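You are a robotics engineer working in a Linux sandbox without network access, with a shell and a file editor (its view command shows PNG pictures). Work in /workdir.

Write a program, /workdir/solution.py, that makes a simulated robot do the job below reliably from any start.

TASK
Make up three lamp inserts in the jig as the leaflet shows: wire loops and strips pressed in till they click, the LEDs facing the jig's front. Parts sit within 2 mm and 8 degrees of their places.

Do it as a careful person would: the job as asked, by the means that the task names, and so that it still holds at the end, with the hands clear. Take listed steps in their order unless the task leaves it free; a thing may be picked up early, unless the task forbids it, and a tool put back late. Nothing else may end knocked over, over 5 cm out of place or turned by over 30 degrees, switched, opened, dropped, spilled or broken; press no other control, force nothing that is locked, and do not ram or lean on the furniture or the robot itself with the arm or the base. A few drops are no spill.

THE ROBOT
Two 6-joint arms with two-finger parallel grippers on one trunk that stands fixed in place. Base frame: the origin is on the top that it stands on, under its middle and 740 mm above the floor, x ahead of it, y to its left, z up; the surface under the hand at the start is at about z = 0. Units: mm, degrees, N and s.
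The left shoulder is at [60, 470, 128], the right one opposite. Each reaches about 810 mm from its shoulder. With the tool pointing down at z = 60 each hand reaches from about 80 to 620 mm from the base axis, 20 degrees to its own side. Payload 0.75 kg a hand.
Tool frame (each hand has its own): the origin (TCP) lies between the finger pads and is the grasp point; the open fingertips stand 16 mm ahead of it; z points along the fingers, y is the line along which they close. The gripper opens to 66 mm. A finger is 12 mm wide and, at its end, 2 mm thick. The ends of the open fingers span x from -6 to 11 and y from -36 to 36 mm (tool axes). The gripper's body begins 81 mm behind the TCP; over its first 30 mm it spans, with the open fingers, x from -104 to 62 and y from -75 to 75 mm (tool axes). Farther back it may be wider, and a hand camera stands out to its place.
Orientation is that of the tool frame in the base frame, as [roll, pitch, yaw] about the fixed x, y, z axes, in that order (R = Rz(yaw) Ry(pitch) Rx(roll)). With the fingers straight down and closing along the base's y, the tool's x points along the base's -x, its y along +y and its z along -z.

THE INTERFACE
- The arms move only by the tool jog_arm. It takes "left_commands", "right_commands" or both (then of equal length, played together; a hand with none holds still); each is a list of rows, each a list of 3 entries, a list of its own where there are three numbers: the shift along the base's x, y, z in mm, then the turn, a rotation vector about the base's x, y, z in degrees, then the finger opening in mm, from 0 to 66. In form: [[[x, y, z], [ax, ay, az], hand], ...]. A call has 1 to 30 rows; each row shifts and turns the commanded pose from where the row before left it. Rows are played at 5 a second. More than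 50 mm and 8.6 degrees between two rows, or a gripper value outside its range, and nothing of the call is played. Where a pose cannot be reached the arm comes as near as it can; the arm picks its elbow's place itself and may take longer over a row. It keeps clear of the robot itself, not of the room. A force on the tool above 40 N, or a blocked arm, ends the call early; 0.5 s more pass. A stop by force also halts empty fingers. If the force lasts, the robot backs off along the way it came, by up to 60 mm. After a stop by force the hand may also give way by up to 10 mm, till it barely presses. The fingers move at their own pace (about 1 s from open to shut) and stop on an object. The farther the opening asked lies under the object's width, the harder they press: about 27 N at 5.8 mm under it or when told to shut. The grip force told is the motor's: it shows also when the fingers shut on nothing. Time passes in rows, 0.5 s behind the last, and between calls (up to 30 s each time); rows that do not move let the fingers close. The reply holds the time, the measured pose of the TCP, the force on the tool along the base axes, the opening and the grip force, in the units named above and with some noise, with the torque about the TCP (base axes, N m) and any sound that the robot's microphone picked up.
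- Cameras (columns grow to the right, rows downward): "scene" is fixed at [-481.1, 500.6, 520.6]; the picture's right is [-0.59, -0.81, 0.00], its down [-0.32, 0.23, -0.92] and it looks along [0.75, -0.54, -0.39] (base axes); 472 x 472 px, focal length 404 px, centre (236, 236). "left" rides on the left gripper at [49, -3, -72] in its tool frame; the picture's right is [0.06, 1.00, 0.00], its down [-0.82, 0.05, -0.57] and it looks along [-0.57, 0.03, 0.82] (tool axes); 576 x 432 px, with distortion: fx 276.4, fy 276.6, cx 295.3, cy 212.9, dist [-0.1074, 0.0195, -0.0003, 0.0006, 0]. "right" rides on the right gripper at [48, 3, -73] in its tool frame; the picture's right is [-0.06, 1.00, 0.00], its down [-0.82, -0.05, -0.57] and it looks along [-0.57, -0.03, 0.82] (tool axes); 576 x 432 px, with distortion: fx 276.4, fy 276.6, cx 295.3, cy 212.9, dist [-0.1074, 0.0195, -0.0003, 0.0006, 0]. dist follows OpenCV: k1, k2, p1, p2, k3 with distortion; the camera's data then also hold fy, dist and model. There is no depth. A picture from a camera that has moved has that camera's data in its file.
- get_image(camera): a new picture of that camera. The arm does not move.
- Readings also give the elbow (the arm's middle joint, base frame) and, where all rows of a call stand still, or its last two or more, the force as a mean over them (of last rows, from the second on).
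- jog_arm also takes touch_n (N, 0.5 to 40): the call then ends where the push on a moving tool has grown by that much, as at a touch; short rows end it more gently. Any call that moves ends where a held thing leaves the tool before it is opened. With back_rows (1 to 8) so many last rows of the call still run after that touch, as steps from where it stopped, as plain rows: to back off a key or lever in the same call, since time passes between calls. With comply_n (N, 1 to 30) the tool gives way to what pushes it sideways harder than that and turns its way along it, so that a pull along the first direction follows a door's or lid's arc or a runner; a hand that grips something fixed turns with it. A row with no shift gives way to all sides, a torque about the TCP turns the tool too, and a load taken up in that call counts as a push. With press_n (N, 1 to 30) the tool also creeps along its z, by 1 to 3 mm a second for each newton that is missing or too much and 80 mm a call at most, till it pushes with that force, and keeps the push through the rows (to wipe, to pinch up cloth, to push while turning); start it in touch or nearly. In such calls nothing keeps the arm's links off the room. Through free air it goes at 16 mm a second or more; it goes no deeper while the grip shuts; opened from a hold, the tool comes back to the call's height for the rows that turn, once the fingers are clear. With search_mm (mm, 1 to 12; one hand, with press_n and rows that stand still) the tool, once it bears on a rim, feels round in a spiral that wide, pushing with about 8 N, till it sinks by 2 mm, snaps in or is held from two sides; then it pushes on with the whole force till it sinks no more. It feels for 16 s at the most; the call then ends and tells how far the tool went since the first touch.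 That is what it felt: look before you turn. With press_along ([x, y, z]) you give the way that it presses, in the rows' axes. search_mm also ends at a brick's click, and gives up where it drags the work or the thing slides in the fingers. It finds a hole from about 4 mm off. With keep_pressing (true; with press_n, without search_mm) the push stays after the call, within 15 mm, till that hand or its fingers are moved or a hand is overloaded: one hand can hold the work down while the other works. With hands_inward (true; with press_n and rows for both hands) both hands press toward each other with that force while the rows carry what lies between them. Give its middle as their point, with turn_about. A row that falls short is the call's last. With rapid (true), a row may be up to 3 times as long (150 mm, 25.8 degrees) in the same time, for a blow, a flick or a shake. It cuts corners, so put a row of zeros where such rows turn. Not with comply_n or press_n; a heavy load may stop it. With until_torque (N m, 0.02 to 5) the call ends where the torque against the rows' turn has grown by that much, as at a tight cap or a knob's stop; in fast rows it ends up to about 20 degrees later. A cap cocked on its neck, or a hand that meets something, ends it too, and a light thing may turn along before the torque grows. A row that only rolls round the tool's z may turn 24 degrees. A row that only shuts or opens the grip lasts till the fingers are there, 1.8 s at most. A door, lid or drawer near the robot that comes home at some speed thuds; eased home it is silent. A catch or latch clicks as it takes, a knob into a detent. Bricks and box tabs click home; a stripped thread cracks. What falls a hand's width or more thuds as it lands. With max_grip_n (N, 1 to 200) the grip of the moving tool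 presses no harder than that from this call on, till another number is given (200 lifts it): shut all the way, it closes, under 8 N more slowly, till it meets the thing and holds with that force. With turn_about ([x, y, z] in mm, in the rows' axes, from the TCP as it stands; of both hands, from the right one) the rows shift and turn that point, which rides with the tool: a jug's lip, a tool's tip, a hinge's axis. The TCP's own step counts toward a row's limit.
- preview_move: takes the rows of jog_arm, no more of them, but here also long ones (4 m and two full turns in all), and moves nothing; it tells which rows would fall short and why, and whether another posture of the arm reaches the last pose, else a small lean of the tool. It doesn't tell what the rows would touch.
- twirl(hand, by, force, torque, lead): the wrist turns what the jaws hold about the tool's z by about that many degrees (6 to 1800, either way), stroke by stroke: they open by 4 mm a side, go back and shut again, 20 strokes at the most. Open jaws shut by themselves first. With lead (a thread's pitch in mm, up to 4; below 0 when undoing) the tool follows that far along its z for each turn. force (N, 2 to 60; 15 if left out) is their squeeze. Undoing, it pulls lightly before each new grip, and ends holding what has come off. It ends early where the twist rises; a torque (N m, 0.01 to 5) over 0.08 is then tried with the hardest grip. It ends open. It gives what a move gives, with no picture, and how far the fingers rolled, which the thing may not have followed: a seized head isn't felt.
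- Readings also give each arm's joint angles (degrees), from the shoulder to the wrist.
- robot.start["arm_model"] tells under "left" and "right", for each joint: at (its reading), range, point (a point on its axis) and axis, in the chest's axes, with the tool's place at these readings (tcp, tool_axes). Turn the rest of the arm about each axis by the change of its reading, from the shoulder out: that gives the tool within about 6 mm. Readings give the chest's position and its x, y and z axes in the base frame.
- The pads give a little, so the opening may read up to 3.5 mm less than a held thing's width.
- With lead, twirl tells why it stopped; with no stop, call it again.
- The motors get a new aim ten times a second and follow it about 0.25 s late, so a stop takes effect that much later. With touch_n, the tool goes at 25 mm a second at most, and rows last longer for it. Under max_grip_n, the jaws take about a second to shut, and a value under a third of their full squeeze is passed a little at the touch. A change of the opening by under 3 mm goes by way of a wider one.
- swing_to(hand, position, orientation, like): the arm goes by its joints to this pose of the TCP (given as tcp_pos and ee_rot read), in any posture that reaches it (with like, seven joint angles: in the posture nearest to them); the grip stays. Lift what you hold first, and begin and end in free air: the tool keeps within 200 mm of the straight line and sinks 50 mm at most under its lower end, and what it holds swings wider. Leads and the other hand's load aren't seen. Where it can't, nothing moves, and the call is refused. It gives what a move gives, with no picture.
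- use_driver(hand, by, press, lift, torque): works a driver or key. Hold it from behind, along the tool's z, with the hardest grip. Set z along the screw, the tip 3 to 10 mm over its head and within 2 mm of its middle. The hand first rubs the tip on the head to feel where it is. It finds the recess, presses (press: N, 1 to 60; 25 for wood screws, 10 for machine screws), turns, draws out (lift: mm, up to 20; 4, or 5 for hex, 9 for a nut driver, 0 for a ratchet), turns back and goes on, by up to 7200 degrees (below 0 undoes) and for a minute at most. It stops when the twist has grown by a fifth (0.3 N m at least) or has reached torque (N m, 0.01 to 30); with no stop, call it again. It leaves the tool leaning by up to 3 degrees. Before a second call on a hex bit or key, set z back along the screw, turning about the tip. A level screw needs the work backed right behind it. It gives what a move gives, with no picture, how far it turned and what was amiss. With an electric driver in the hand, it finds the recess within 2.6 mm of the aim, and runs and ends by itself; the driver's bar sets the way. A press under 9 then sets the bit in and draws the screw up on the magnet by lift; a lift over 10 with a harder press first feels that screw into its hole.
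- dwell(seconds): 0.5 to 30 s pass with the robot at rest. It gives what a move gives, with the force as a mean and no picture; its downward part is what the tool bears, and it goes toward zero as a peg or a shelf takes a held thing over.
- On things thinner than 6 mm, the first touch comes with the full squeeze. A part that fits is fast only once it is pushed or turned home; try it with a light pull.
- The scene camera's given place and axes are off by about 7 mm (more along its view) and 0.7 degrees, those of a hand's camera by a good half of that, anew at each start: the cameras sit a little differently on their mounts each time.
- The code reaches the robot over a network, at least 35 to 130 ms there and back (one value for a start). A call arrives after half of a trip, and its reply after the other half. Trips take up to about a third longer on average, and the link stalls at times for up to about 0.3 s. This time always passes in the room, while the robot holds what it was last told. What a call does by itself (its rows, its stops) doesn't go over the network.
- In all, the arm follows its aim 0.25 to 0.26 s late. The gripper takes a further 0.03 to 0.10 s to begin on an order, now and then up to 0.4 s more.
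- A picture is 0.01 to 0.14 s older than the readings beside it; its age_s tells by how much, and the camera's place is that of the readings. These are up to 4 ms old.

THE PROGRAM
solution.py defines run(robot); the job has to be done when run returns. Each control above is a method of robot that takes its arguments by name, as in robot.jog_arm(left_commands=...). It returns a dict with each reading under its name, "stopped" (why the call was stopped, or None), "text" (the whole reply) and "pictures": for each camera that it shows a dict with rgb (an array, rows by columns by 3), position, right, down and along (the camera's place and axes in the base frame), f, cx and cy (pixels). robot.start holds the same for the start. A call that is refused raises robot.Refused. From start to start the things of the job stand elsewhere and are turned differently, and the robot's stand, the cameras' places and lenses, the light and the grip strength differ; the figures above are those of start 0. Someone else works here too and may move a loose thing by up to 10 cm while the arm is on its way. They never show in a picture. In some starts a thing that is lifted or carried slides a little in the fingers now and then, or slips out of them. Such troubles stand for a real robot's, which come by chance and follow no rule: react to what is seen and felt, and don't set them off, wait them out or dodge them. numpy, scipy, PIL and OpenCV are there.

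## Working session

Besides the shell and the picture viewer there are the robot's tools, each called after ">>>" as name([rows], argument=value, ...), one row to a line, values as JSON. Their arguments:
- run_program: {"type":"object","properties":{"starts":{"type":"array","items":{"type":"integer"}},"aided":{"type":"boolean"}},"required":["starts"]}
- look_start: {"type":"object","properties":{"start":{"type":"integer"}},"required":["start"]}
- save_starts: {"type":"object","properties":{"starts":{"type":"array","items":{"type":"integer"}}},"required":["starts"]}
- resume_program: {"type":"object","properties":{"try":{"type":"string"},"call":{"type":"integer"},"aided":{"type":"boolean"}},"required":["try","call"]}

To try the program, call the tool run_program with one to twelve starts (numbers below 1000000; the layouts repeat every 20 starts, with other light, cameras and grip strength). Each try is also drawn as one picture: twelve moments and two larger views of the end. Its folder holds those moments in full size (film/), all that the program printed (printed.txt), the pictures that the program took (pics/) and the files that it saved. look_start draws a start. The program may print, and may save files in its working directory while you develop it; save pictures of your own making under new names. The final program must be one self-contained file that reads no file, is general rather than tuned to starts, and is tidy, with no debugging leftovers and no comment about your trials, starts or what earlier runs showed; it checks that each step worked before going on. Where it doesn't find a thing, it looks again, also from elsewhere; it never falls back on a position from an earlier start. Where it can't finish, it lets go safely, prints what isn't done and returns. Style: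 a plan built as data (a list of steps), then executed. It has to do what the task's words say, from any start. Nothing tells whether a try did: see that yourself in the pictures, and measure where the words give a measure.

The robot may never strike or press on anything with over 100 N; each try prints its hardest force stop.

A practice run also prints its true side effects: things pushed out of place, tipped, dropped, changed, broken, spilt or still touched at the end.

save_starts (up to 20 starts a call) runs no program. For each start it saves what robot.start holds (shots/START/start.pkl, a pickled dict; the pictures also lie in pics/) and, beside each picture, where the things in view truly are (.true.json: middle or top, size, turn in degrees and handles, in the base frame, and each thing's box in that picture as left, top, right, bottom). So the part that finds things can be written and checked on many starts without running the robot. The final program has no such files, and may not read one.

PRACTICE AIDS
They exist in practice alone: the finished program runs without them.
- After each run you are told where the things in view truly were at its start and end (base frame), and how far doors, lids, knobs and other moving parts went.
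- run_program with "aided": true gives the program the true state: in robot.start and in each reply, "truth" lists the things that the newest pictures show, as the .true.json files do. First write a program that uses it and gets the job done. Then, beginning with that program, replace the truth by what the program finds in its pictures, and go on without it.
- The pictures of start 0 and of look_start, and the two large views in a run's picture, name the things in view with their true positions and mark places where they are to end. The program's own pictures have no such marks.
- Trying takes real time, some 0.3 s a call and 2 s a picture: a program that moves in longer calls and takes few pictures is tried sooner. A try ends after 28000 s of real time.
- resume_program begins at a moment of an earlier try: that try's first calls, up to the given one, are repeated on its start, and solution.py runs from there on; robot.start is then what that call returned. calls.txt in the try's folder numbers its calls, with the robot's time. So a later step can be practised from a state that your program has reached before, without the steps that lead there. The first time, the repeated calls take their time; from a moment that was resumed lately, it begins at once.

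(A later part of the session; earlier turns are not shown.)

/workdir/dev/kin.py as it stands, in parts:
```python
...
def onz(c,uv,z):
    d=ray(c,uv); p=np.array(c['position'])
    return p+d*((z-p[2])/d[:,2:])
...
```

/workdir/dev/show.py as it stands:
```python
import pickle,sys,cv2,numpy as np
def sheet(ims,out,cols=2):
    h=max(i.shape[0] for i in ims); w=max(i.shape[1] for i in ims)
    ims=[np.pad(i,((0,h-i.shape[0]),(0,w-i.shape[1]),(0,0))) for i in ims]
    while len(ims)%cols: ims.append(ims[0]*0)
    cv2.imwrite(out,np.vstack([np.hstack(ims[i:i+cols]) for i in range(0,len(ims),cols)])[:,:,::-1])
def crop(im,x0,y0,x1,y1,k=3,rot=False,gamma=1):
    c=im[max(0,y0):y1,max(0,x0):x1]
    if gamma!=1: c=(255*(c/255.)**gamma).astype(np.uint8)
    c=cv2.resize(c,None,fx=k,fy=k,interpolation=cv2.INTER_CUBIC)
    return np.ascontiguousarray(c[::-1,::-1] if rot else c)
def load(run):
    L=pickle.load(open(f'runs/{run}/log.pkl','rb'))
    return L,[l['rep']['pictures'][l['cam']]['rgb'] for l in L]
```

View /workdir/view/a.png

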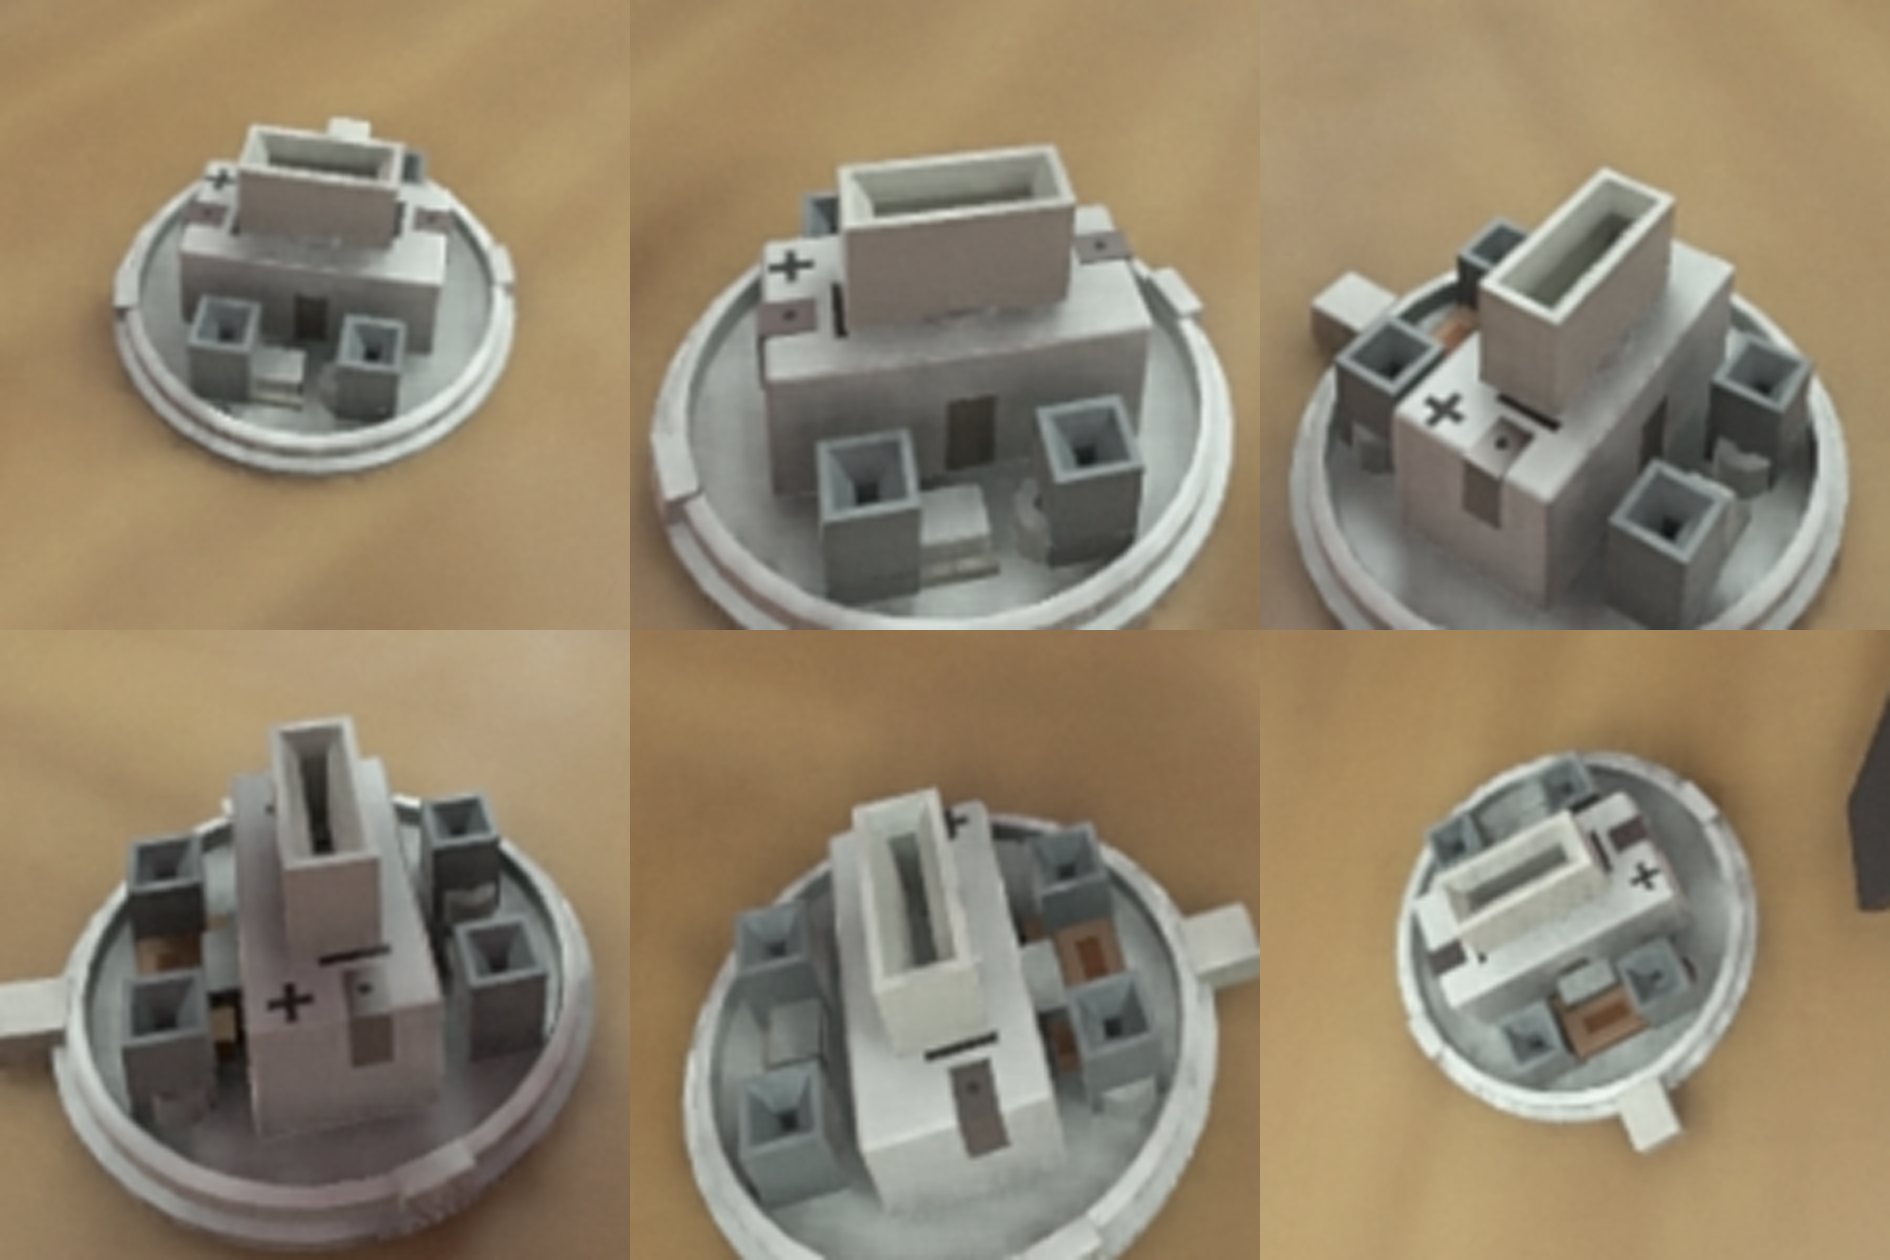

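```bash
cd /workdir; mkdir -p src; cat > src/a_math.py <<'E'
import itertools

import cv2
import numpy as np
from scipy.spatial.transform import Rotation

# ---------------------------------------------------------------- poses (4 x 4 matrices; mm and degrees)

X, Y, Z = np.eye(3)


def turn(vector):
    return Rotation.from_rotvec(np.array(vector, float), degrees=True).as_matrix()


def turn_of(matrix):
    return Rotation.from_matrix(matrix[:3, :3]).as_rotvec(degrees=True)


def pose(place=(0, 0, 0), rotation=None):
    result = np.eye(4)
    result[:3, 3] = place
    if rotation is not None:
        result[:3, :3] = rotation
    return result


def flat(x, y, z=0.0, yaw=0.0):
    return pose((x, y, z), turn(Z * yaw))


def nudge(twist):
    return pose(twist[:3], turn(twist[3:]))


def twist_of(matrix):
    return np.r_[matrix[:3, 3], turn_of(matrix)]


def inv(matrix):
    return pose(-matrix[:3, :3].T @ matrix[:3, 3], matrix[:3, :3].T)


def apply(matrix, points):
    return np.asarray(points, float) @ matrix[:3, :3].T + matrix[:3, 3]


def yaw_of(matrix):
    return np.degrees(np.arctan2(matrix[1, 0], matrix[0, 0]))


def norm(vector):
    return float(np.linalg.norm(vector))


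def wrap(angle, period=360.0):
    return (angle + period / 2) % period - period / 2


def spread(*sigmas):
    return np.diag(np.square(np.array(sigmas, float)))
E
cat > src/c_vision.py <<'E'


# ---------------------------------------------------------------- vision: draw a model, match it to a picture

class View:
    """A picture with the lens distortion taken out. `read` is the camera's pose as the robot tells it."""

    def __init__(self, shot):
        rgb = np.sqrt(np.asarray(shot["rgb"], np.float32) / 255)
        margin = 40 if "dist" in shot else 0
        self.f, self.centre = float(shot["f"]), np.array([shot["cx"], shot["cy"]], float) + margin
        lens = np.array([[self.f, 0, shot["cx"]], [0, shot.get("fy", self.f), shot["cy"]], [0, 0, 1]])
        ideal = np.array([[self.f, 0, self.centre[0]], [0, self.f, self.centre[1]], [0, 0, 1]])
        height, width = rgb.shape[:2]
        self.size = np.array([width, height]) + 2 * margin
        u, v = cv2.initUndistortRectifyMap(lens, np.array(shot.get("dist", np.zeros(5)), float), None, ideal,
                                           tuple(int(n) for n in self.size), cv2.CV_32FC1)
        self.image = cv2.remap(rgb, u, v, cv2.INTER_CUBIC, borderMode=cv2.BORDER_REPLICATE)
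        self.usable = (u > 1) & (v > 1) & (u < width - 2) & (v < height - 2)
        axes = np.array([shot["right"], shot["down"], shot["along"]], float).T
        self.read = pose(shot["position"], Rotation.from_matrix(axes).as_matrix())

    def pixels(self, points):
        """Where points given in the camera's frame show."""
        points = np.asarray(points, float)
        return points[..., :2] / np.maximum(points[..., 2:], 1.0) * self.f + self.centre

    def rays(self, pixels):
        plane = (np.asarray(pixels, float) - self.centre) / self.f
        return np.concatenate([plane, np.ones_like(plane[..., :1])], -1)

    def on_level(self, camera, pixels, height):
        """The points at that height which show at these pixels, for a camera at that pose."""
        rays = self.rays(pixels) @ camera[:3, :3].T
        return camera[:3, 3] + rays * (height - camera[2, 3]) / np.minimum(rays[..., 2:], -1e-3)


def rasterise(quads, focal, centre, width, height):
    """The number of the nearest quad at each pixel (-1 for none), and the inverse of its depth."""
    normals = np.cross(quads[:, 2] - quads[:, 0], quads[:, 3] - quads[:, 1])
    offsets = np.einsum("ij,ij->i", normals, quads[:, 0])
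    shown = np.flatnonzero((offsets < -1e-6) & (quads[..., 2].min(1) > 5))
    corners = quads[shown, :, :2] / quads[shown, :, 2:] * focal + centre
    planes = normals[shown] / offsets[shown, None]

    def runs(first, last):
        counts = np.maximum(last - first, 0)
        owner = np.repeat(np.arange(len(counts)), counts)
        return owner, np.arange(counts.sum()) + np.repeat(first - np.cumsum(counts) + counts, counts)

    def whole(values, limit):
        return np.clip(np.ceil(values), 0, limit).astype(int)

    face, row = runs(whole(corners[..., 1].min(1), height), whole(corners[..., 1].max(1), height))
    start, end = corners[face], np.roll(corners, -1, 1)[face]
    above, below = start[..., 1] - row[:, None], end[..., 1] - row[:, None]
    crosses = (above <= 0) != (below <= 0)
    column = start[..., 0] + (end[..., 0] - start[..., 0]) * above / np.where(crosses, above - below, 1)
    span, column = runs(whole(np.where(crosses, column, 1e6).min(1), width),
                        whole(np.where(crosses, column, -1e6).max(1), width))
    slope = planes[face, 0] / focal
    base = planes[face, 1] * (row - centre[1]) / focal + planes[face, 2] - slope * centre[0]
    keys = ((slope[span] * column + base[span]) * 1e9).astype(np.int64) * 4096 + (shown[face] + 1)[span]
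    buffer = np.zeros(width * height, np.int64)
    np.maximum.at(buffer, (row * width)[span] + column, keys)
    buffer = buffer.reshape(height, width)
    return (buffer & 4095) - 1, (buffer >> 12) * 1e-9


def band_pass(stack, blur):
    """Keeps the edges of a stack of pictures, and drops their grain and their smooth shading."""
    fine = cv2.GaussianBlur(stack, (0, 0), blur)
    return (fine - cv2.GaussianBlur(fine, (0, 0), 2.2)).reshape(stack.shape)


class Window:
    """A part of a view, scaled down by `shrink`, in which models are drawn and compared with the picture."""
    FINE = 3

    def __init__(self, view, points, shrink=1.0, margin=9):
        pixels = view.pixels(points)
        low = np.clip(np.floor(pixels.min(0) - margin * shrink), 0, view.size).astype(int)
        high = np.clip(np.ceil(pixels.max(0) + margin * shrink), 0, view.size).astype(int)
        self.width, self.height = (int(n) for n in (high - low) // shrink)
        self.empty = min(self.width, self.height) < 12
        if self.empty:
            return
        self.f, self.centre = view.f / shrink, (view.centre - low) / shrink
        part = np.s_[low[1]:high[1], low[0]:high[0]]
        image, usable = view.image[part], view.usable[part].astype(np.float32)
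        if shrink > 1:
            scale, size = np.eye(2, 3) / shrink, (self.width, self.height)
            image = cv2.warpAffine(cv2.GaussianBlur(image, (0, 0), 0.4 * shrink), scale, size)
            usable = cv2.warpAffine(usable, scale, size)
        self.image = np.ascontiguousarray(image)
        self.edges = band_pass(self.image, 0.6)
        self.usable = cv2.erode(usable, np.ones((5, 5), np.uint8)) > 0.99
        self.blur = float(np.hypot(0.7, 0.9 / shrink))

    def draw(self, bodies):
        """Draws (shape, pose in the camera's frame) pairs: each patch's share of each pixel, and what is in front."""
        quads = np.concatenate([apply(at, shape.quads) for shape, at in bodies])
        firsts = np.cumsum([1] + [len(shape.colours) for shape, _ in bodies])
        patch = np.concatenate([[0]] + [shape.patch + first for (shape, _), first in zip(bodies, firsts)])
        owner = np.concatenate([[-1]] + [np.full(len(shape.patch), n) for n, (shape, _) in enumerate(bodies)])
        colours = np.concatenate([[WOOD]] + [shape.colours for shape, _ in bodies])
        fine, width, height = self.FINE, self.width, self.height
        quad, nearness = rasterise(quads, self.f * fine, self.centre * fine + (fine - 1) / 2, width * fine, height * fine)
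        drawn = patch[quad + 1]
        seen = np.bincount(drawn.ravel(), minlength=len(colours)) > 0
        index = (np.cumsum(seen) - 1)[drawn]
        cell = (np.arange(height * fine) // fine * width)[:, None] + np.arange(width * fine) // fine
        count = int(seen.sum())
        shares = np.bincount((cell * count + index).ravel(), minlength=height * width * count)
        shares = shares.reshape(height, width, count).astype(np.float32) / fine ** 2
        front = cv2.dilate(np.floor(nearness * 1e6) * 64 + owner[quad + 1] + 1, np.ones((2 * fine + 1,) * 2, np.uint8))
        front = front[fine // 2::fine, fine // 2::fine].astype(np.int64)
        return shares, np.sqrt(colours[seen] / 255.0), (front & 63) - 1, (front >> 6) * 1e-6

    def explain(self, shares, colours, weights):
        """Finds the colour of each patch, near its nominal one, that explains the picture's edges best."""
        used = weights > 0
        root = np.sqrt(weights[used])[:, None]
        basis = band_pass(shares, self.blur)[used]
        weighted, target = basis * root, self.edges[used] * root
        nominal = (shares[used] @ colours).mean(0)
        colours = colours * self.image[used].mean(0) / nominal
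        normal = (weighted.T @ weighted).astype(float)
        stiff = np.diag(0.03 * np.diag(normal) + 0.05)
        colours = np.linalg.solve(normal + stiff, weighted.T @ target + stiff @ colours).astype(np.float32)
        return colours, self.edges[used] - basis @ colours

    def motion(self, picture, nearness, mine, at):
        """How the drawn picture's edges change with the six parts of a twist of the body at that pose."""
        row, column = np.nonzero(mine)
        rays = np.stack([(column - self.centre[0]) / self.f, (row - self.centre[1]) / self.f, np.ones(len(row))], 1)
        near = np.maximum(nearness[mine], 1e-4)[:, None]
        lever = rays / near - at[:3, 3]
        moves = np.concatenate([np.broadcast_to(at[:3, :3].T, (len(row), 3, 3)),
                                np.cross(at[:3, :3].T, lever[:, None]) * np.radians(1)], 1)
        flow = (moves[..., :2] - rays[:, None, :2] * moves[..., 2:]) * (near * self.f)[:, None]
        down, right = np.gradient(picture, axis=(0, 1))
        change = np.zeros((self.height, self.width, 3, 6), np.float32)
        change[mine] = -(right[mine][..., None] * flow[:, None, :, 0] + down[mine][..., None] * flow[:, None, :, 1])
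        return band_pass(change.reshape(self.height, self.width, 18), self.blur).reshape(change.shape)


class Match:
    """A body's pose in the camera's frame, its information matrix, and the share of the edges that it explains."""

    def __init__(self, at, information=None, score=0.0, area=0.0):
        self.at, self.score, self.area = at, score, area
        self.information = np.zeros((6, 6)) if information is None else information


def match(view, shape, guess, doubt, shrinks=(2.0, 1.0), around=(), start=None, rounds=7):
    """Fits the pose of a shape to a view, from coarse to fine.

    `doubt` is the covariance of the guess, as a twist in the shape's frame. `around` lists other
    (shape, pose) pairs, which are drawn where they are.
    """
    at, prior, found = guess if start is None else start, np.linalg.inv(doubt), Match(guess)
    for shrink in shrinks:
        window = Window(view, apply(at, shape.corners), shrink)
        if window.empty:
            return Match(guess)
        for _ in range(rounds):
            shares, colours, owner, nearness = window.draw([(shape, at), *around])
            mine = owner == 0
            used = (cv2.dilate(mine.astype(np.uint8), np.ones((5, 5), np.uint8)) > 0) & window.usable
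            if used.sum() < 30:
                return Match(guess)
            weights = used.astype(np.float32)
            _, misfit = window.explain(shares, colours, weights)
            misfit = np.square(misfit).sum(1)
            scale = 2.0 * np.mean(misfit) + 1e-6
            weights[used] = 1 / (1 + misfit / scale)
            colours, misfit = window.explain(shares, colours, weights)
            jacobian = window.motion(shares @ colours, nearness, mine, at)[used].reshape(-1, 6).astype(float)
            weighted = jacobian * np.repeat(weights[used], 3)[:, None] / (scale * 12)
            information = weighted.T @ jacobian
            step = np.linalg.solve(information + prior, weighted.T @ misfit.ravel() - prior @ twist_of(inv(guess) @ at))
            at = at @ nudge(step * 1.25)
            score = 1 - np.square(misfit).sum() / np.square(window.edges[used]).sum()
            found = Match(at, information, float(score), float(used.sum() * shrink ** 2))
            if step @ (information + prior) @ step < 0.3:
                break
    return found
E
cat > src/b_shapes_core.py <<'E'


# ---------------------------------------------------------------- shapes of the parts and fixtures

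WOOD, WHITE, SHADE, GREY = (165, 130, 82), (190, 190, 182), (135, 128, 122), (118, 126, 124)
DARK, BLACK, COPPER = (62, 64, 60), (24, 22, 22), (120, 76, 45)
BLUE, NAVY, PLATE, BOARD = (55, 80, 125), (26, 42, 72), (78, 58, 54), (100, 75, 46)


def oblong(x0, x1, y0, y1, z):
    return np.array([[x0, y0, z], [x1, y0, z], [x1, y1, z], [x0, y1, z]], float)


def centred(x, y, half_x, half_y, z):
    return oblong(x - half_x, x + half_x, y - half_y, y + half_y, z)


def circle(radius, z, sides=32, start=0.0, end=360.0):
    angles = np.radians(np.linspace(start, end, sides + 1))
    return np.stack([radius * np.cos(angles), radius * np.sin(angles), np.full(sides + 1, float(z))], 1)


class Shape:
    """Quads, anticlockwise from outside, in patches of one colour each."""

    def __init__(self):
        self.quads, self.patch, self.colours = np.zeros((0, 4, 3)), np.zeros(0, int), np.zeros((0, 3))

    @property
    def corners(self):
        return self.quads.reshape(-1, 3)

    def add(self, quads, colour):
        quads = np.reshape(quads, (-1, 4, 3))
        self.patch = np.r_[self.patch, np.full(len(quads), len(self.colours))]
        self.quads, self.colours = np.concatenate([self.quads, quads]), np.vstack([self.colours, colour])
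        return self

    def strip(self, first, second, colour, patches=1):
        """The surface between two lines."""
        for quads in np.array_split(np.stack([first[:-1], first[1:], second[1:], second[:-1]], 1), patches):
            self.add(quads, colour)
        return self

    def sleeve(self, first, second, colour, patches=4):
        """The surface between two closed outlines."""
        return self.strip(np.vstack([first, first[:1]]), np.vstack([second, second[:1]]), colour, patches)

    def block(self, top, foot, colour, side):
        return self.add(top, colour).sleeve(top * [1, 1, 0] + Z * foot, top, side)

    def socket(self, outlines, foot, colour, side, funnel):
        """A post with a funnelled hole, from the outlines of its top, its mouth and its throat."""
        top, mouth, throat = outlines
        self.sleeve(top * [1, 1, 0] + Z * foot, top, side).sleeve(top, mouth, colour, 1)
        return self.sleeve(mouth, throat, funnel).add(throat, DARK)

    def join(self, other, at):
        self.patch = np.r_[self.patch, other.patch + len(self.colours)]
        self.quads = np.concatenate([self.quads, apply(at, other.quads)])
        self.colours = np.vstack([self.colours, other.colours])
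        return self
E
cat > dev/models.py <<'E'
CAPP=dict(fl=1.5,ro=19.8,ri=18.3,rz=4.5,fz=1.6,bx=6,bx0=-6,by=12.5,bz=13,tx=3.2,ty=7.5,tz=21,tw=.6,sx=1.1,sy=5.3,sd=2.5,
  px=12,px0=-12,py=7,ph=2.9,pz=10,pw=.6,pt=.7,pd=3,tab0=20,tab1=25.3,taby=2.2,tabz=5,cx0=9.5,cx1=14.5,cy=3.3,cz=4.5,plx=4,ply=10,nx=1.4,ny=9.3,bar=8.3,R=21)
def cap_model(p):
    g=type('o',(),p); s=Shape()
    s.strip(circle(g.R,0),circle(g.R,g.fl),SHADE,4).strip(circle(g.R,g.fl),circle(g.ro,g.fl),WHITE,4)
    s.strip(circle(g.ro,g.fl),circle(g.ro,g.rz),SHADE,4).strip(circle(g.ro,g.rz),circle(g.ri,g.rz),WHITE,4)
    s.strip(circle(g.ri,g.rz),circle(g.ri,g.fz),GREY,4).strip(circle(g.ri,g.fz),circle(0,g.fz),GREY)
    s.block(oblong(g.bx0,g.bx,-g.by,g.by,g.bz),g.fz,WHITE,SHADE)
    s.socket([centred(0,0,g.tx,g.ty,g.tz),centred(0,0,g.tx-g.tw,g.ty-g.tw,g.tz),centred(0,0,g.sx,g.sy,g.tz-g.sd)],g.bz,WHITE,SHADE,SHADE)
    for x in (g.px,g.px0):
        for y in (g.py,-g.py):
            s.socket([centred(x,y,g.ph,g.ph,g.pz),centred(x,y,g.ph-g.pw,g.ph-g.pw,g.pz),centred(x,y,g.pt,g.pt,g.pz-g.pd)],g.fz,GREY,DARK,(85,90,88))
    s.block(oblong(g.tab0,g.tab1,-g.taby,g.taby,g.tabz),0,WHITE,SHADE)
    s.block(oblong(g.cx0,g.cx1,-g.cy,g.cy,g.cz),g.fz,COPPER,DARK)
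    z=g.bz+.05
    s.add([centred(g.plx,g.ply,1.5,.3,z),centred(g.plx,g.ply,.3,1.5,z)],DARK)
    s.add([centred(0,g.bar,2.4,.3,z),centred(0,-g.bar,2.4,.3,z)],DARK)
    s.add([oblong(-g.nx,g.nx,g.ny,g.by,z),oblong(-g.nx,g.nx,-g.by,-g.ny,z)],(110,100,96))
    return s
E
cat > dev/tools.py <<'E'
import pickle,time,sys,os,json
for f in ('src/a_math.py','src/b_shapes_core.py','src/c_vision.py','dev/show.py','dev/models.py'): exec(open('/workdir/'+f).read())
np.set_printoptions(precision=2,suppress=True,linewidth=200)
def views(run):
    L=pickle.load(open(f'runs/{run}/log.pkl','rb'))
    return L,[View(l['rep']['pictures'][l['cam']]) for l in L]
def overlay(view,bodies,k=3,side=True,size=None):
    w=Window(view,apply(bodies[0][1],bodies[0][0].corners))
    if w.empty: return np.zeros((20,20,3),np.uint8)
    if size: k=size/max(w.width,w.height)
    im=cv2.resize((np.clip(w.image,0,1)**1.6*255).astype(np.uint8),None,fx=k,fy=k,interpolation=cv2.INTER_CUBIC)
    quads=np.concatenate([apply(a,s.quads) for s,a in bodies]); patch=np.concatenate([[-1]]+[s.patch+1000*i for i,(s,a) in enumerate(bodies)])
    q,_=rasterise(quads,w.f*k,w.centre*k+(k-1)/2,im.shape[1],im.shape[0]); q=patch[q+1]
    e=np.zeros(q.shape,bool); e[1:]|=q[1:]!=q[:-1]; e[:,1:]|=q[:,1:]!=q[:,:-1]
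    o=im.copy(); o[e]=(o[e]*.35+np.array([255,0,0])*.65).astype(np.uint8)
    return np.hstack([im,o]) if side else o
def lab(im,t):
    im=np.ascontiguousarray(im); cv2.putText(im,str(t),(3,14),0,.5,(255,255,0),1); return im
def light_blob(view,near,r=90):
    im=view.image; sat=(im.max(2)-im.min(2))/im.max(2).clip(.01)
    m=((sat<.1)&(im.max(2)>.5)&view.usable).astype(np.uint8)
    m=cv2.morphologyEx(m,cv2.MORPH_CLOSE,np.ones((11,11)))
    n,l,st,ce=cv2.connectedComponentsWithStats(m)
    c=[(norm(ce[i]-near),i) for i in range(1,n) if st[i,4]>600]
    return ce[min(c)[1]]
E
cat > /tmp/t.py <<'E'
exec(open('dev/tools.py').read())
L,V=views('005_start4')
cap=cap_model(CAPP); W=flat(140,122,0,-55)@pose((-2,0,0))
ims=[];P={}
for i in range(20):
    v=V[i]; g=inv(v.read)@W
    c=apply(g,[0,0,6]); b=light_blob(v,v.pixels(c)); g[:3,3]+=v.rays(b)*c[2]-c
    t=time.time(); m=match(v,cap,g,spread(8,8,8,4,4,5),(4,2.5,1.6,1)); P[i]=m.at
    print(i,round(time.time()-t,2),round(m.score,2),twist_of(inv(W)@v.read@m.at),np.sqrt(np.diag(np.linalg.inv(m.information))))
    if i in(1,3,5,8,10,15,18,12): ims.append(lab(overlay(v,[(cap,m.at)],size=400),i))
sheet(ims,'view/a.png',2); pickle.dump(P,open('dev/capposes.pkl','wb'))
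E
python3 /tmp/t.py
```

```text
0 0.2 0.73 [-2.09  7.23  0.84 -0.67  1.63 -2.92] [0.11 0.06 0.27 0.38 0.25 0.31]
1 0.17 0.76 [-1.76  9.13  0.11  0.71  1.32 -3.15] [0.11 0.05 0.24 0.36 0.21 0.29]
2 0.25 0.73 [-1.47  9.61  0.15  0.93  1.26 -3.29] [0.07 0.04 0.18 0.33 0.2  0.24]
3 0.21 0.16 [-1.89 11.13 -4.    5.74 -3.6   3.1 ] [0.69 0.19 0.84 1.03 0.88 0.94]
4 0.31 0.51 [ 0.79 10.27  0.31  2.67  1.22 -2.46] [0.14 0.04 0.1  0.16 0.25 0.21]
5 0.27 0.11 [ 0.38  9.48 -4.29 -1.25 -2.69 -0.13] [0.28 0.11 0.32 0.52 0.8  0.56]
6 0.21 0.28 [ 0.15 10.13 -1.68  1.62 -5.45 -2.84] [0.14 0.09 0.37 0.83 0.47 0.63]
7 0.25 0.71 [ 3.16  7.2   0.84  1.84  1.16 -3.32] [0.06 0.04 0.13 0.22 0.15 0.18]
8 0.54 0.51 [ 2.41  4.46 -1.    2.01  0.06 -3.22] [0.07 0.11 0.12 0.22 0.17 0.19]
9 0.17 0.14 [ 2.32  5.55  0.66 -2.36 -0.02 -0.02] [0.19 0.4  0.71 1.26 0.71 0.75]
10 0.35 0.15 [ 2.53  2.03 -3.54 -0.8   3.27 -0.16] [0.09 0.33 0.32 0.79 0.47 0.56]
11 0.18 0.64 [ 0.22  0.76 -0.12  1.26 -0.05 -3.17] [0.05 0.1  0.19 0.27 0.26 0.24]
12 0.14 0.72 [ 1.37  7.57  1.86  2.12  1.97 -3.08] [0.11 0.11 0.25 0.32 0.22 0.26]
13 0.19 0.73 [-3.    8.81  1.84  0.39  2.01 -2.93] [0.1  0.09 0.22 0.33 0.21 0.27]
14 0.22 0.62 [-5.38  7.2   1.72  0.05  0.65 -3.36] [0.06 0.07 0.17 0.33 0.28 0.25]
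15 0.28 0.49 [-5.03  7.05  1.45 -0.06  1.5  -2.83] [0.04 0.09 0.12 0.24 0.18 0.26]
16 0.27 0.59 [-5.58  3.54  1.54  0.15 -0.18 -3.42] [0.09 0.05 0.16 0.3  0.2  0.22]
17 0.15 0.63 [-3.7   2.77  1.3  -0.42 -1.26 -3.45] [0.13 0.09 0.25 0.42 0.29 0.35]
18 0.15 0.64 [-3.06  0.95  0.75  0.64 -1.33 -3.25] [0.12 0.08 0.24 0.36 0.26 0.3 ]
19 0.16 0.64 [-3.89  2.74  1.4  -0.39 -1.29 -3.51] [0.12 0.08 0.24 0.42 0.28 0.32]
```

View /workdir/view/a.png

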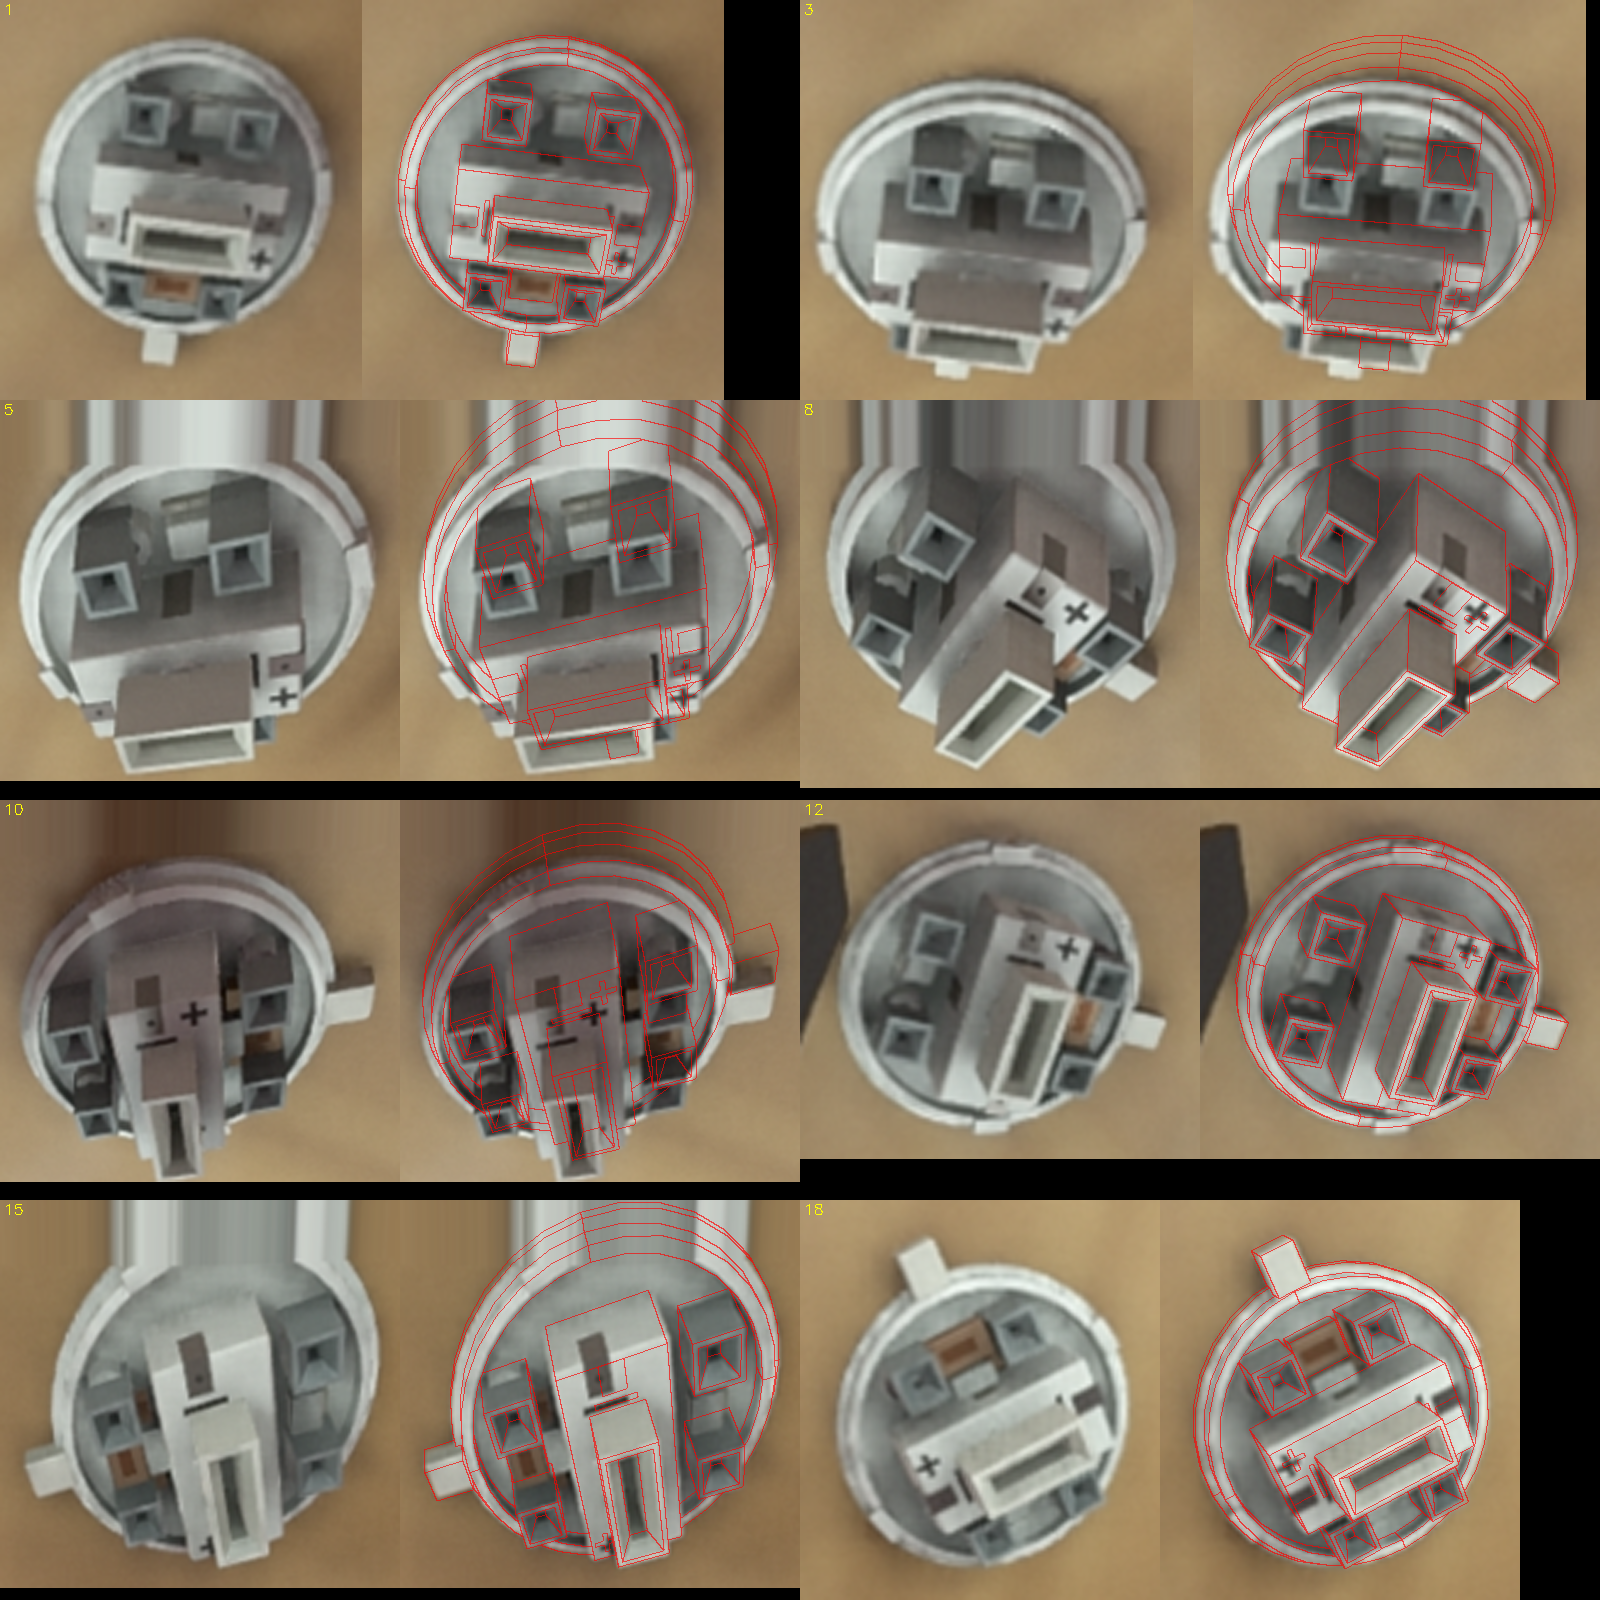

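```bash
cd /workdir; cat >> src/c_vision.py <<'E'


def slide(view, shape, guess, reach, shrink=2.0, around=()):
    """Slides the drawn shape over the picture by up to `reach` pixels. Gives the best pose and its correlation."""
    window = Window(view, apply(guess, shape.corners), shrink, 6 + reach / shrink)
    if window.empty:
        return guess, -1.0
    shares, colours, owner, _ = window.draw([(shape, guess), *around])
    mine = cv2.dilate((owner == 0).astype(np.uint8), np.ones((3, 3), np.uint8))
    if mine.sum() < 20:
        return guess, -1.0
    left, top, width, height = cv2.boundingRect(mine)
    part = np.s_[top:top + height, left:left + width]
    mask = np.repeat(mine[part][..., None], 3, 2).astype(np.float32)
    pattern = band_pass((shares @ colours).astype(np.float32), 1.0)[part] * mask
    steps = int(reach / shrink)
    picture = band_pass(window.image, 0.9) * window.usable[..., None]
    picture = np.pad(picture, ((steps, steps), (steps, steps), (0, 0)))
    picture = picture[top:top + height + 2 * steps, left:left + width + 2 * steps]
    energy = np.maximum(cv2.matchTemplate(picture * picture, mask, cv2.TM_CCORR), 0)
    power = float(np.square(pattern).sum())
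    agreement = cv2.matchTemplate(picture, pattern, cv2.TM_CCORR) / np.sqrt((energy + 0.03 * power) * power + 1e-9)
    _, best, _, where = cv2.minMaxLoc(agreement)
    middle = apply(guess, shape.corners.mean(0))
    moved = view.rays(view.pixels(middle) + (np.array(where) - steps) * shrink) * middle[2]
    return pose(moved - middle) @ guess, best
E
cat >> dev/tools.py <<'E'
def calibrate(model,P,free,items,iters=4,delta=.15,sig=1.0,around=None,doubt=None,shrink=1):
    """items: list of [view,pose]; refines shape parameters and poses together."""
    P=dict(P); P0=dict(P); doubt=spread(8,8,8,4,4,5) if doubt is None else doubt
    for it in range(iters):
        s0=model(P); sp=[(model({**P,k:P[k]+delta}),model({**P,k:P[k]-delta})) for k in free]
        H=np.eye(len(free))/sig**2; b=np.array([P0[k]-P[k] for k in free])/sig**2; sc=[]
        for item in items:
            v,at=item[:2]; ar=item[2] if len(item)>2 else []
            m=match(v,s0,at,doubt,(shrink,),around=ar); at=item[1]=m.at; sc.append(m.score)
            w=Window(v,apply(at,s0.corners),shrink)
            sh,col,own,near=w.draw([(s0,at),*ar]); mine=own==0
            used=(cv2.dilate(mine.astype(np.uint8),np.ones((5,5),np.uint8))>0)&w.usable; wt=used.astype(np.float32)
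            _,r=w.explain(sh,col,wt); r=(r**2).sum(1); scale=2*r.mean(); wt[used]=1/(1+r/scale)
            c,r=w.explain(sh,col,wt); J=[w.motion(sh@c,near,mine,at)[used].reshape(-1,6)]
            allc=np.sqrt(np.concatenate([[WOOD]]+[s.colours for s,_ in [(s0,at),*ar]])/255.).astype(np.float32)
            def ids(s):
                bodies=[(s,at),*ar]
                quads=np.concatenate([apply(a,x.quads) for x,a in bodies]); firsts=np.cumsum([1]+[len(x.colours) for x,_ in bodies])
                patch=np.concatenate([[0]]+[x.patch+f for (x,_),f in zip(bodies,firsts)])
                return patch[rasterise(quads,w.f*3,w.centre*3+1,w.width*3,w.height*3)[0]+1]
            allc[np.unique(ids(s0))]=c
            for a,bb in sp:
                d=cv2.resize(allc[ids(a)]-allc[ids(bb)],(w.width,w.height),interpolation=cv2.INTER_AREA)/(2*delta)
                J.append(band_pass(d,w.blur)[used].reshape(-1,1))
            J=np.hstack(J).astype(float); Wt=np.repeat(wt[used],3)[:,None]/(scale*12)
            A=(J*Wt).T@J; g=(J*Wt).T@r.ravel(); K=A[6:,:6]@np.linalg.inv(A[:6,:6]+np.linalg.inv(doubt))
            H+=A[6:,6:]-K@A[:6,6:]; b+=g[6:]-K@g[:6]
        st=np.linalg.solve(H,b)
        for k,d in zip(free,st): P[k]+=float(np.clip(d*1.3,-.8,.8))
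        print(it,np.round(np.mean(sc),3),np.round(sc,2),flush=True)
    print({k:round(P[k],2) for k in P}); print('sd',dict(zip(free,np.round(np.sqrt(np.diag(np.linalg.inv(H))),2).tolist())))
    return P
E
cat > /tmp/t.py <<'E'
exec(open('dev/tools.py').read())
L,V=views('005_start4')
cap=cap_model(CAPP); W=flat(140,122,0,-55)@pose((-2,0,0))
items=[]
for i in range(20):
    v=V[i]; g=inv(v.read)@W
    g,s=slide(v,cap,g,60,3)
    m=match(v,cap,g,spread(8,8,8,4,4,5),(3,1.6,1)); items.append([v,m.at]); print(i,round(s,2),round(m.score,2),end=' | ')
P=calibrate(cap_model,CAPP,[k for k in CAPP if k not in('R',)],items,5)
cap=cap_model(P)
for v,at in items: print(twist_of(inv(W)@v.read@at))
pickle.dump([a for v,a in items],open('dev/capposes.pkl','wb'))
E
time python3 /tmp/t.py
```

```text
0 0.71 0.73 | 1 0.67 0.76 | 2 0.69 0.73 | 3 0.6 0.58 | 4 0.47 0.51 | 5 0.42 0.5 | 6 0.61 0.72 | 7 0.6 0.71 | 8 0.46 0.57 | 9 0.76 0.65 | 10 0.56 0.49 | 11 0.78 0.64 | 12 0.69 0.72 | 13 0.71 0.73 | 14 0.62 0.62 | 15 0.51 0.49 | 16 0.65 0.59 | 17 0.73 0.63 | 18 0.78 0.64 | 19 0.72 0.64 | 0 0.633 [0.73 0.76 0.73 0.58 0.51 0.5  0.72 0.71 0.57 0.65 0.49 0.64 0.72 0.73 0.62 0.49 0.59 0.63 0.64 0.64]
1 0.731 [0.77 0.81 0.78 0.71 0.64 0.67 0.78 0.79 0.74 0.74 0.65 0.74 0.8  0.79 0.7  0.67 0.69 0.7  0.73 0.7 ]
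2 0.749 [0.78 0.82 0.8  0.74 0.68 0.69 0.79 0.81 0.77 0.76 0.68 0.76 0.8  0.8  0.72 0.7  0.71 0.72 0.75 0.72]
3 0.756 [0.78 0.82 0.8  0.76 0.7  0.71 0.8  0.81 0.78 0.76 0.68 0.76 0.81 0.8  0.72 0.7  0.72 0.73 0.76 0.72]
4 0.759 [0.78 0.82 0.8  0.76 0.71 0.71 0.8  0.81 0.78 0.76 0.68 0.76 0.81 0.81 0.72 0.7  0.73 0.74 0.76 0.73]
{'fl': 1.86, 'ro': 19.75, 'ri': 18.41, 'rz': 3.76, 'fz': 1.36, 'bx': 6.49, 'bx0': -6.47, 'by': 12.76, 'bz': 12.54, 'tx': 3.18, 'ty': 7.59, 'tz': 21.2, 'tw': 0.78, 'sx': 1.0, 'sy': 5.35, 'sd': 1.96, 'px': 11.9, 'px0': -11.94, 'py': 6.95, 'ph': 2.85, 'pz': 9.74, 'pw': 0.62, 'pt': 0.72, 'pd': 1.82, 'tab0': 19.8, 'tab1': 25.31, 'taby': 2.46, 'tabz': 3.8, 'cx0': 9.1, 'cx1': 14.3, 'cy': 3.97, 'cz': 4.93, 'plx': 3.5, 'ply': 10.89, 'nx': 2.29, 'ny': 9.34, 'bar': 7.81, 'R': 21}
sd {'fl': 0.05, 'ro': 0.02, 'ri': 0.01, 'rz': 0.04, 'fz': 0.06, 'bx': 0.02, 'bx0': 0.02, 'by': 0.03, 'bz': 0.05, 'tx': 0.01, 'ty': 0.02, 'tz': 0.04, 'tw': 0.02, 'sx': 0.02, 'sy': 0.05, 'sd': 0.05, 'px': 0.02, 'px0': 0.02, 'py': 0.01, 'ph': 0.01, 'pz': 0.04, 'pw': 0.02, 'pt': 0.02, 'pd': 0.05, 'tab0': 0.06, 'tab1': 0.05, 'taby': 0.03, 'tabz': 0.07, 'cx0': 0.09, 'cx1': 0.09, 'cy': 0.14, 'cz': 0.22, 'plx': 0.03, 'ply': 0.03, 'nx': 0.07, 'ny': 0.1, 'bar': 0.03}
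[-1.88  7.29  0.42 -0.31  0.87 -3.1 ]
[-1.58  9.19 -0.09  1.07  0.73 -3.22]
[-1.33  9.65 -0.12  1.14  0.71 -3.33]
[-0.69  9.19 -0.44  2.17  0.48 -3.09]
[ 1.25 10.32  0.44  2.8  -0.15 -2.52]
[ 0.65  9.03 -1.35  2.38 -0.1  -2.78]
[ 0.94 10.04  1.39  1.65  0.8  -3.23]
[ 3.27  7.13  0.88  1.48  0.5  -3.25]
[ 2.6   4.05 -0.91  0.98 -0.98 -3.27]
[ 2.02  2.43  0.18  1.15 -0.14 -3.31]
[ 2.17  1.49 -0.63  0.06 -0.75 -3.38]
[ 0.2   0.67  0.09  0.85  0.24 -3.55]
[ 1.56  7.4   1.74  1.75  1.23 -2.93]
[-2.8   9.01  1.68  1.13  1.29 -3.22]
[-5.47  7.41  1.66  0.62  1.2  -3.1 ]
[-5.02  7.42  1.37  1.2   1.53 -2.89]
[-5.83  3.64  1.39  0.58  0.65 -3.31]
[-4.    2.98  0.96  0.11 -0.39 -3.3 ]
[-3.3   0.88  0.64  0.42 -0.4  -3.32]
[-4.16  2.91  1.03  0.16 -0.52 -3.4 ]
real	0m58.198s
user	1m20.818s
sys	0m0.779s
```

```bash
cd /workdir; python3 -c "
exec(open('dev/show.py').read())
L,I=load('005_start4')
sheet([crop(I[35],180,0,420,180,2.6,True,.6),crop(I[36],180,0,420,180,2.6,True,.6),crop(I[30],100,0,540,200,1.4,True,.6),crop(I[53],180,0,420,180,2.6,True,.6),crop(I[49],180,0,420,180,2.6,True,.6),crop(load('004_start4')[1][15],190,110,430,290,2.6,True,.6)],'view/a.png',3)
"
```

```text
(no output)
```

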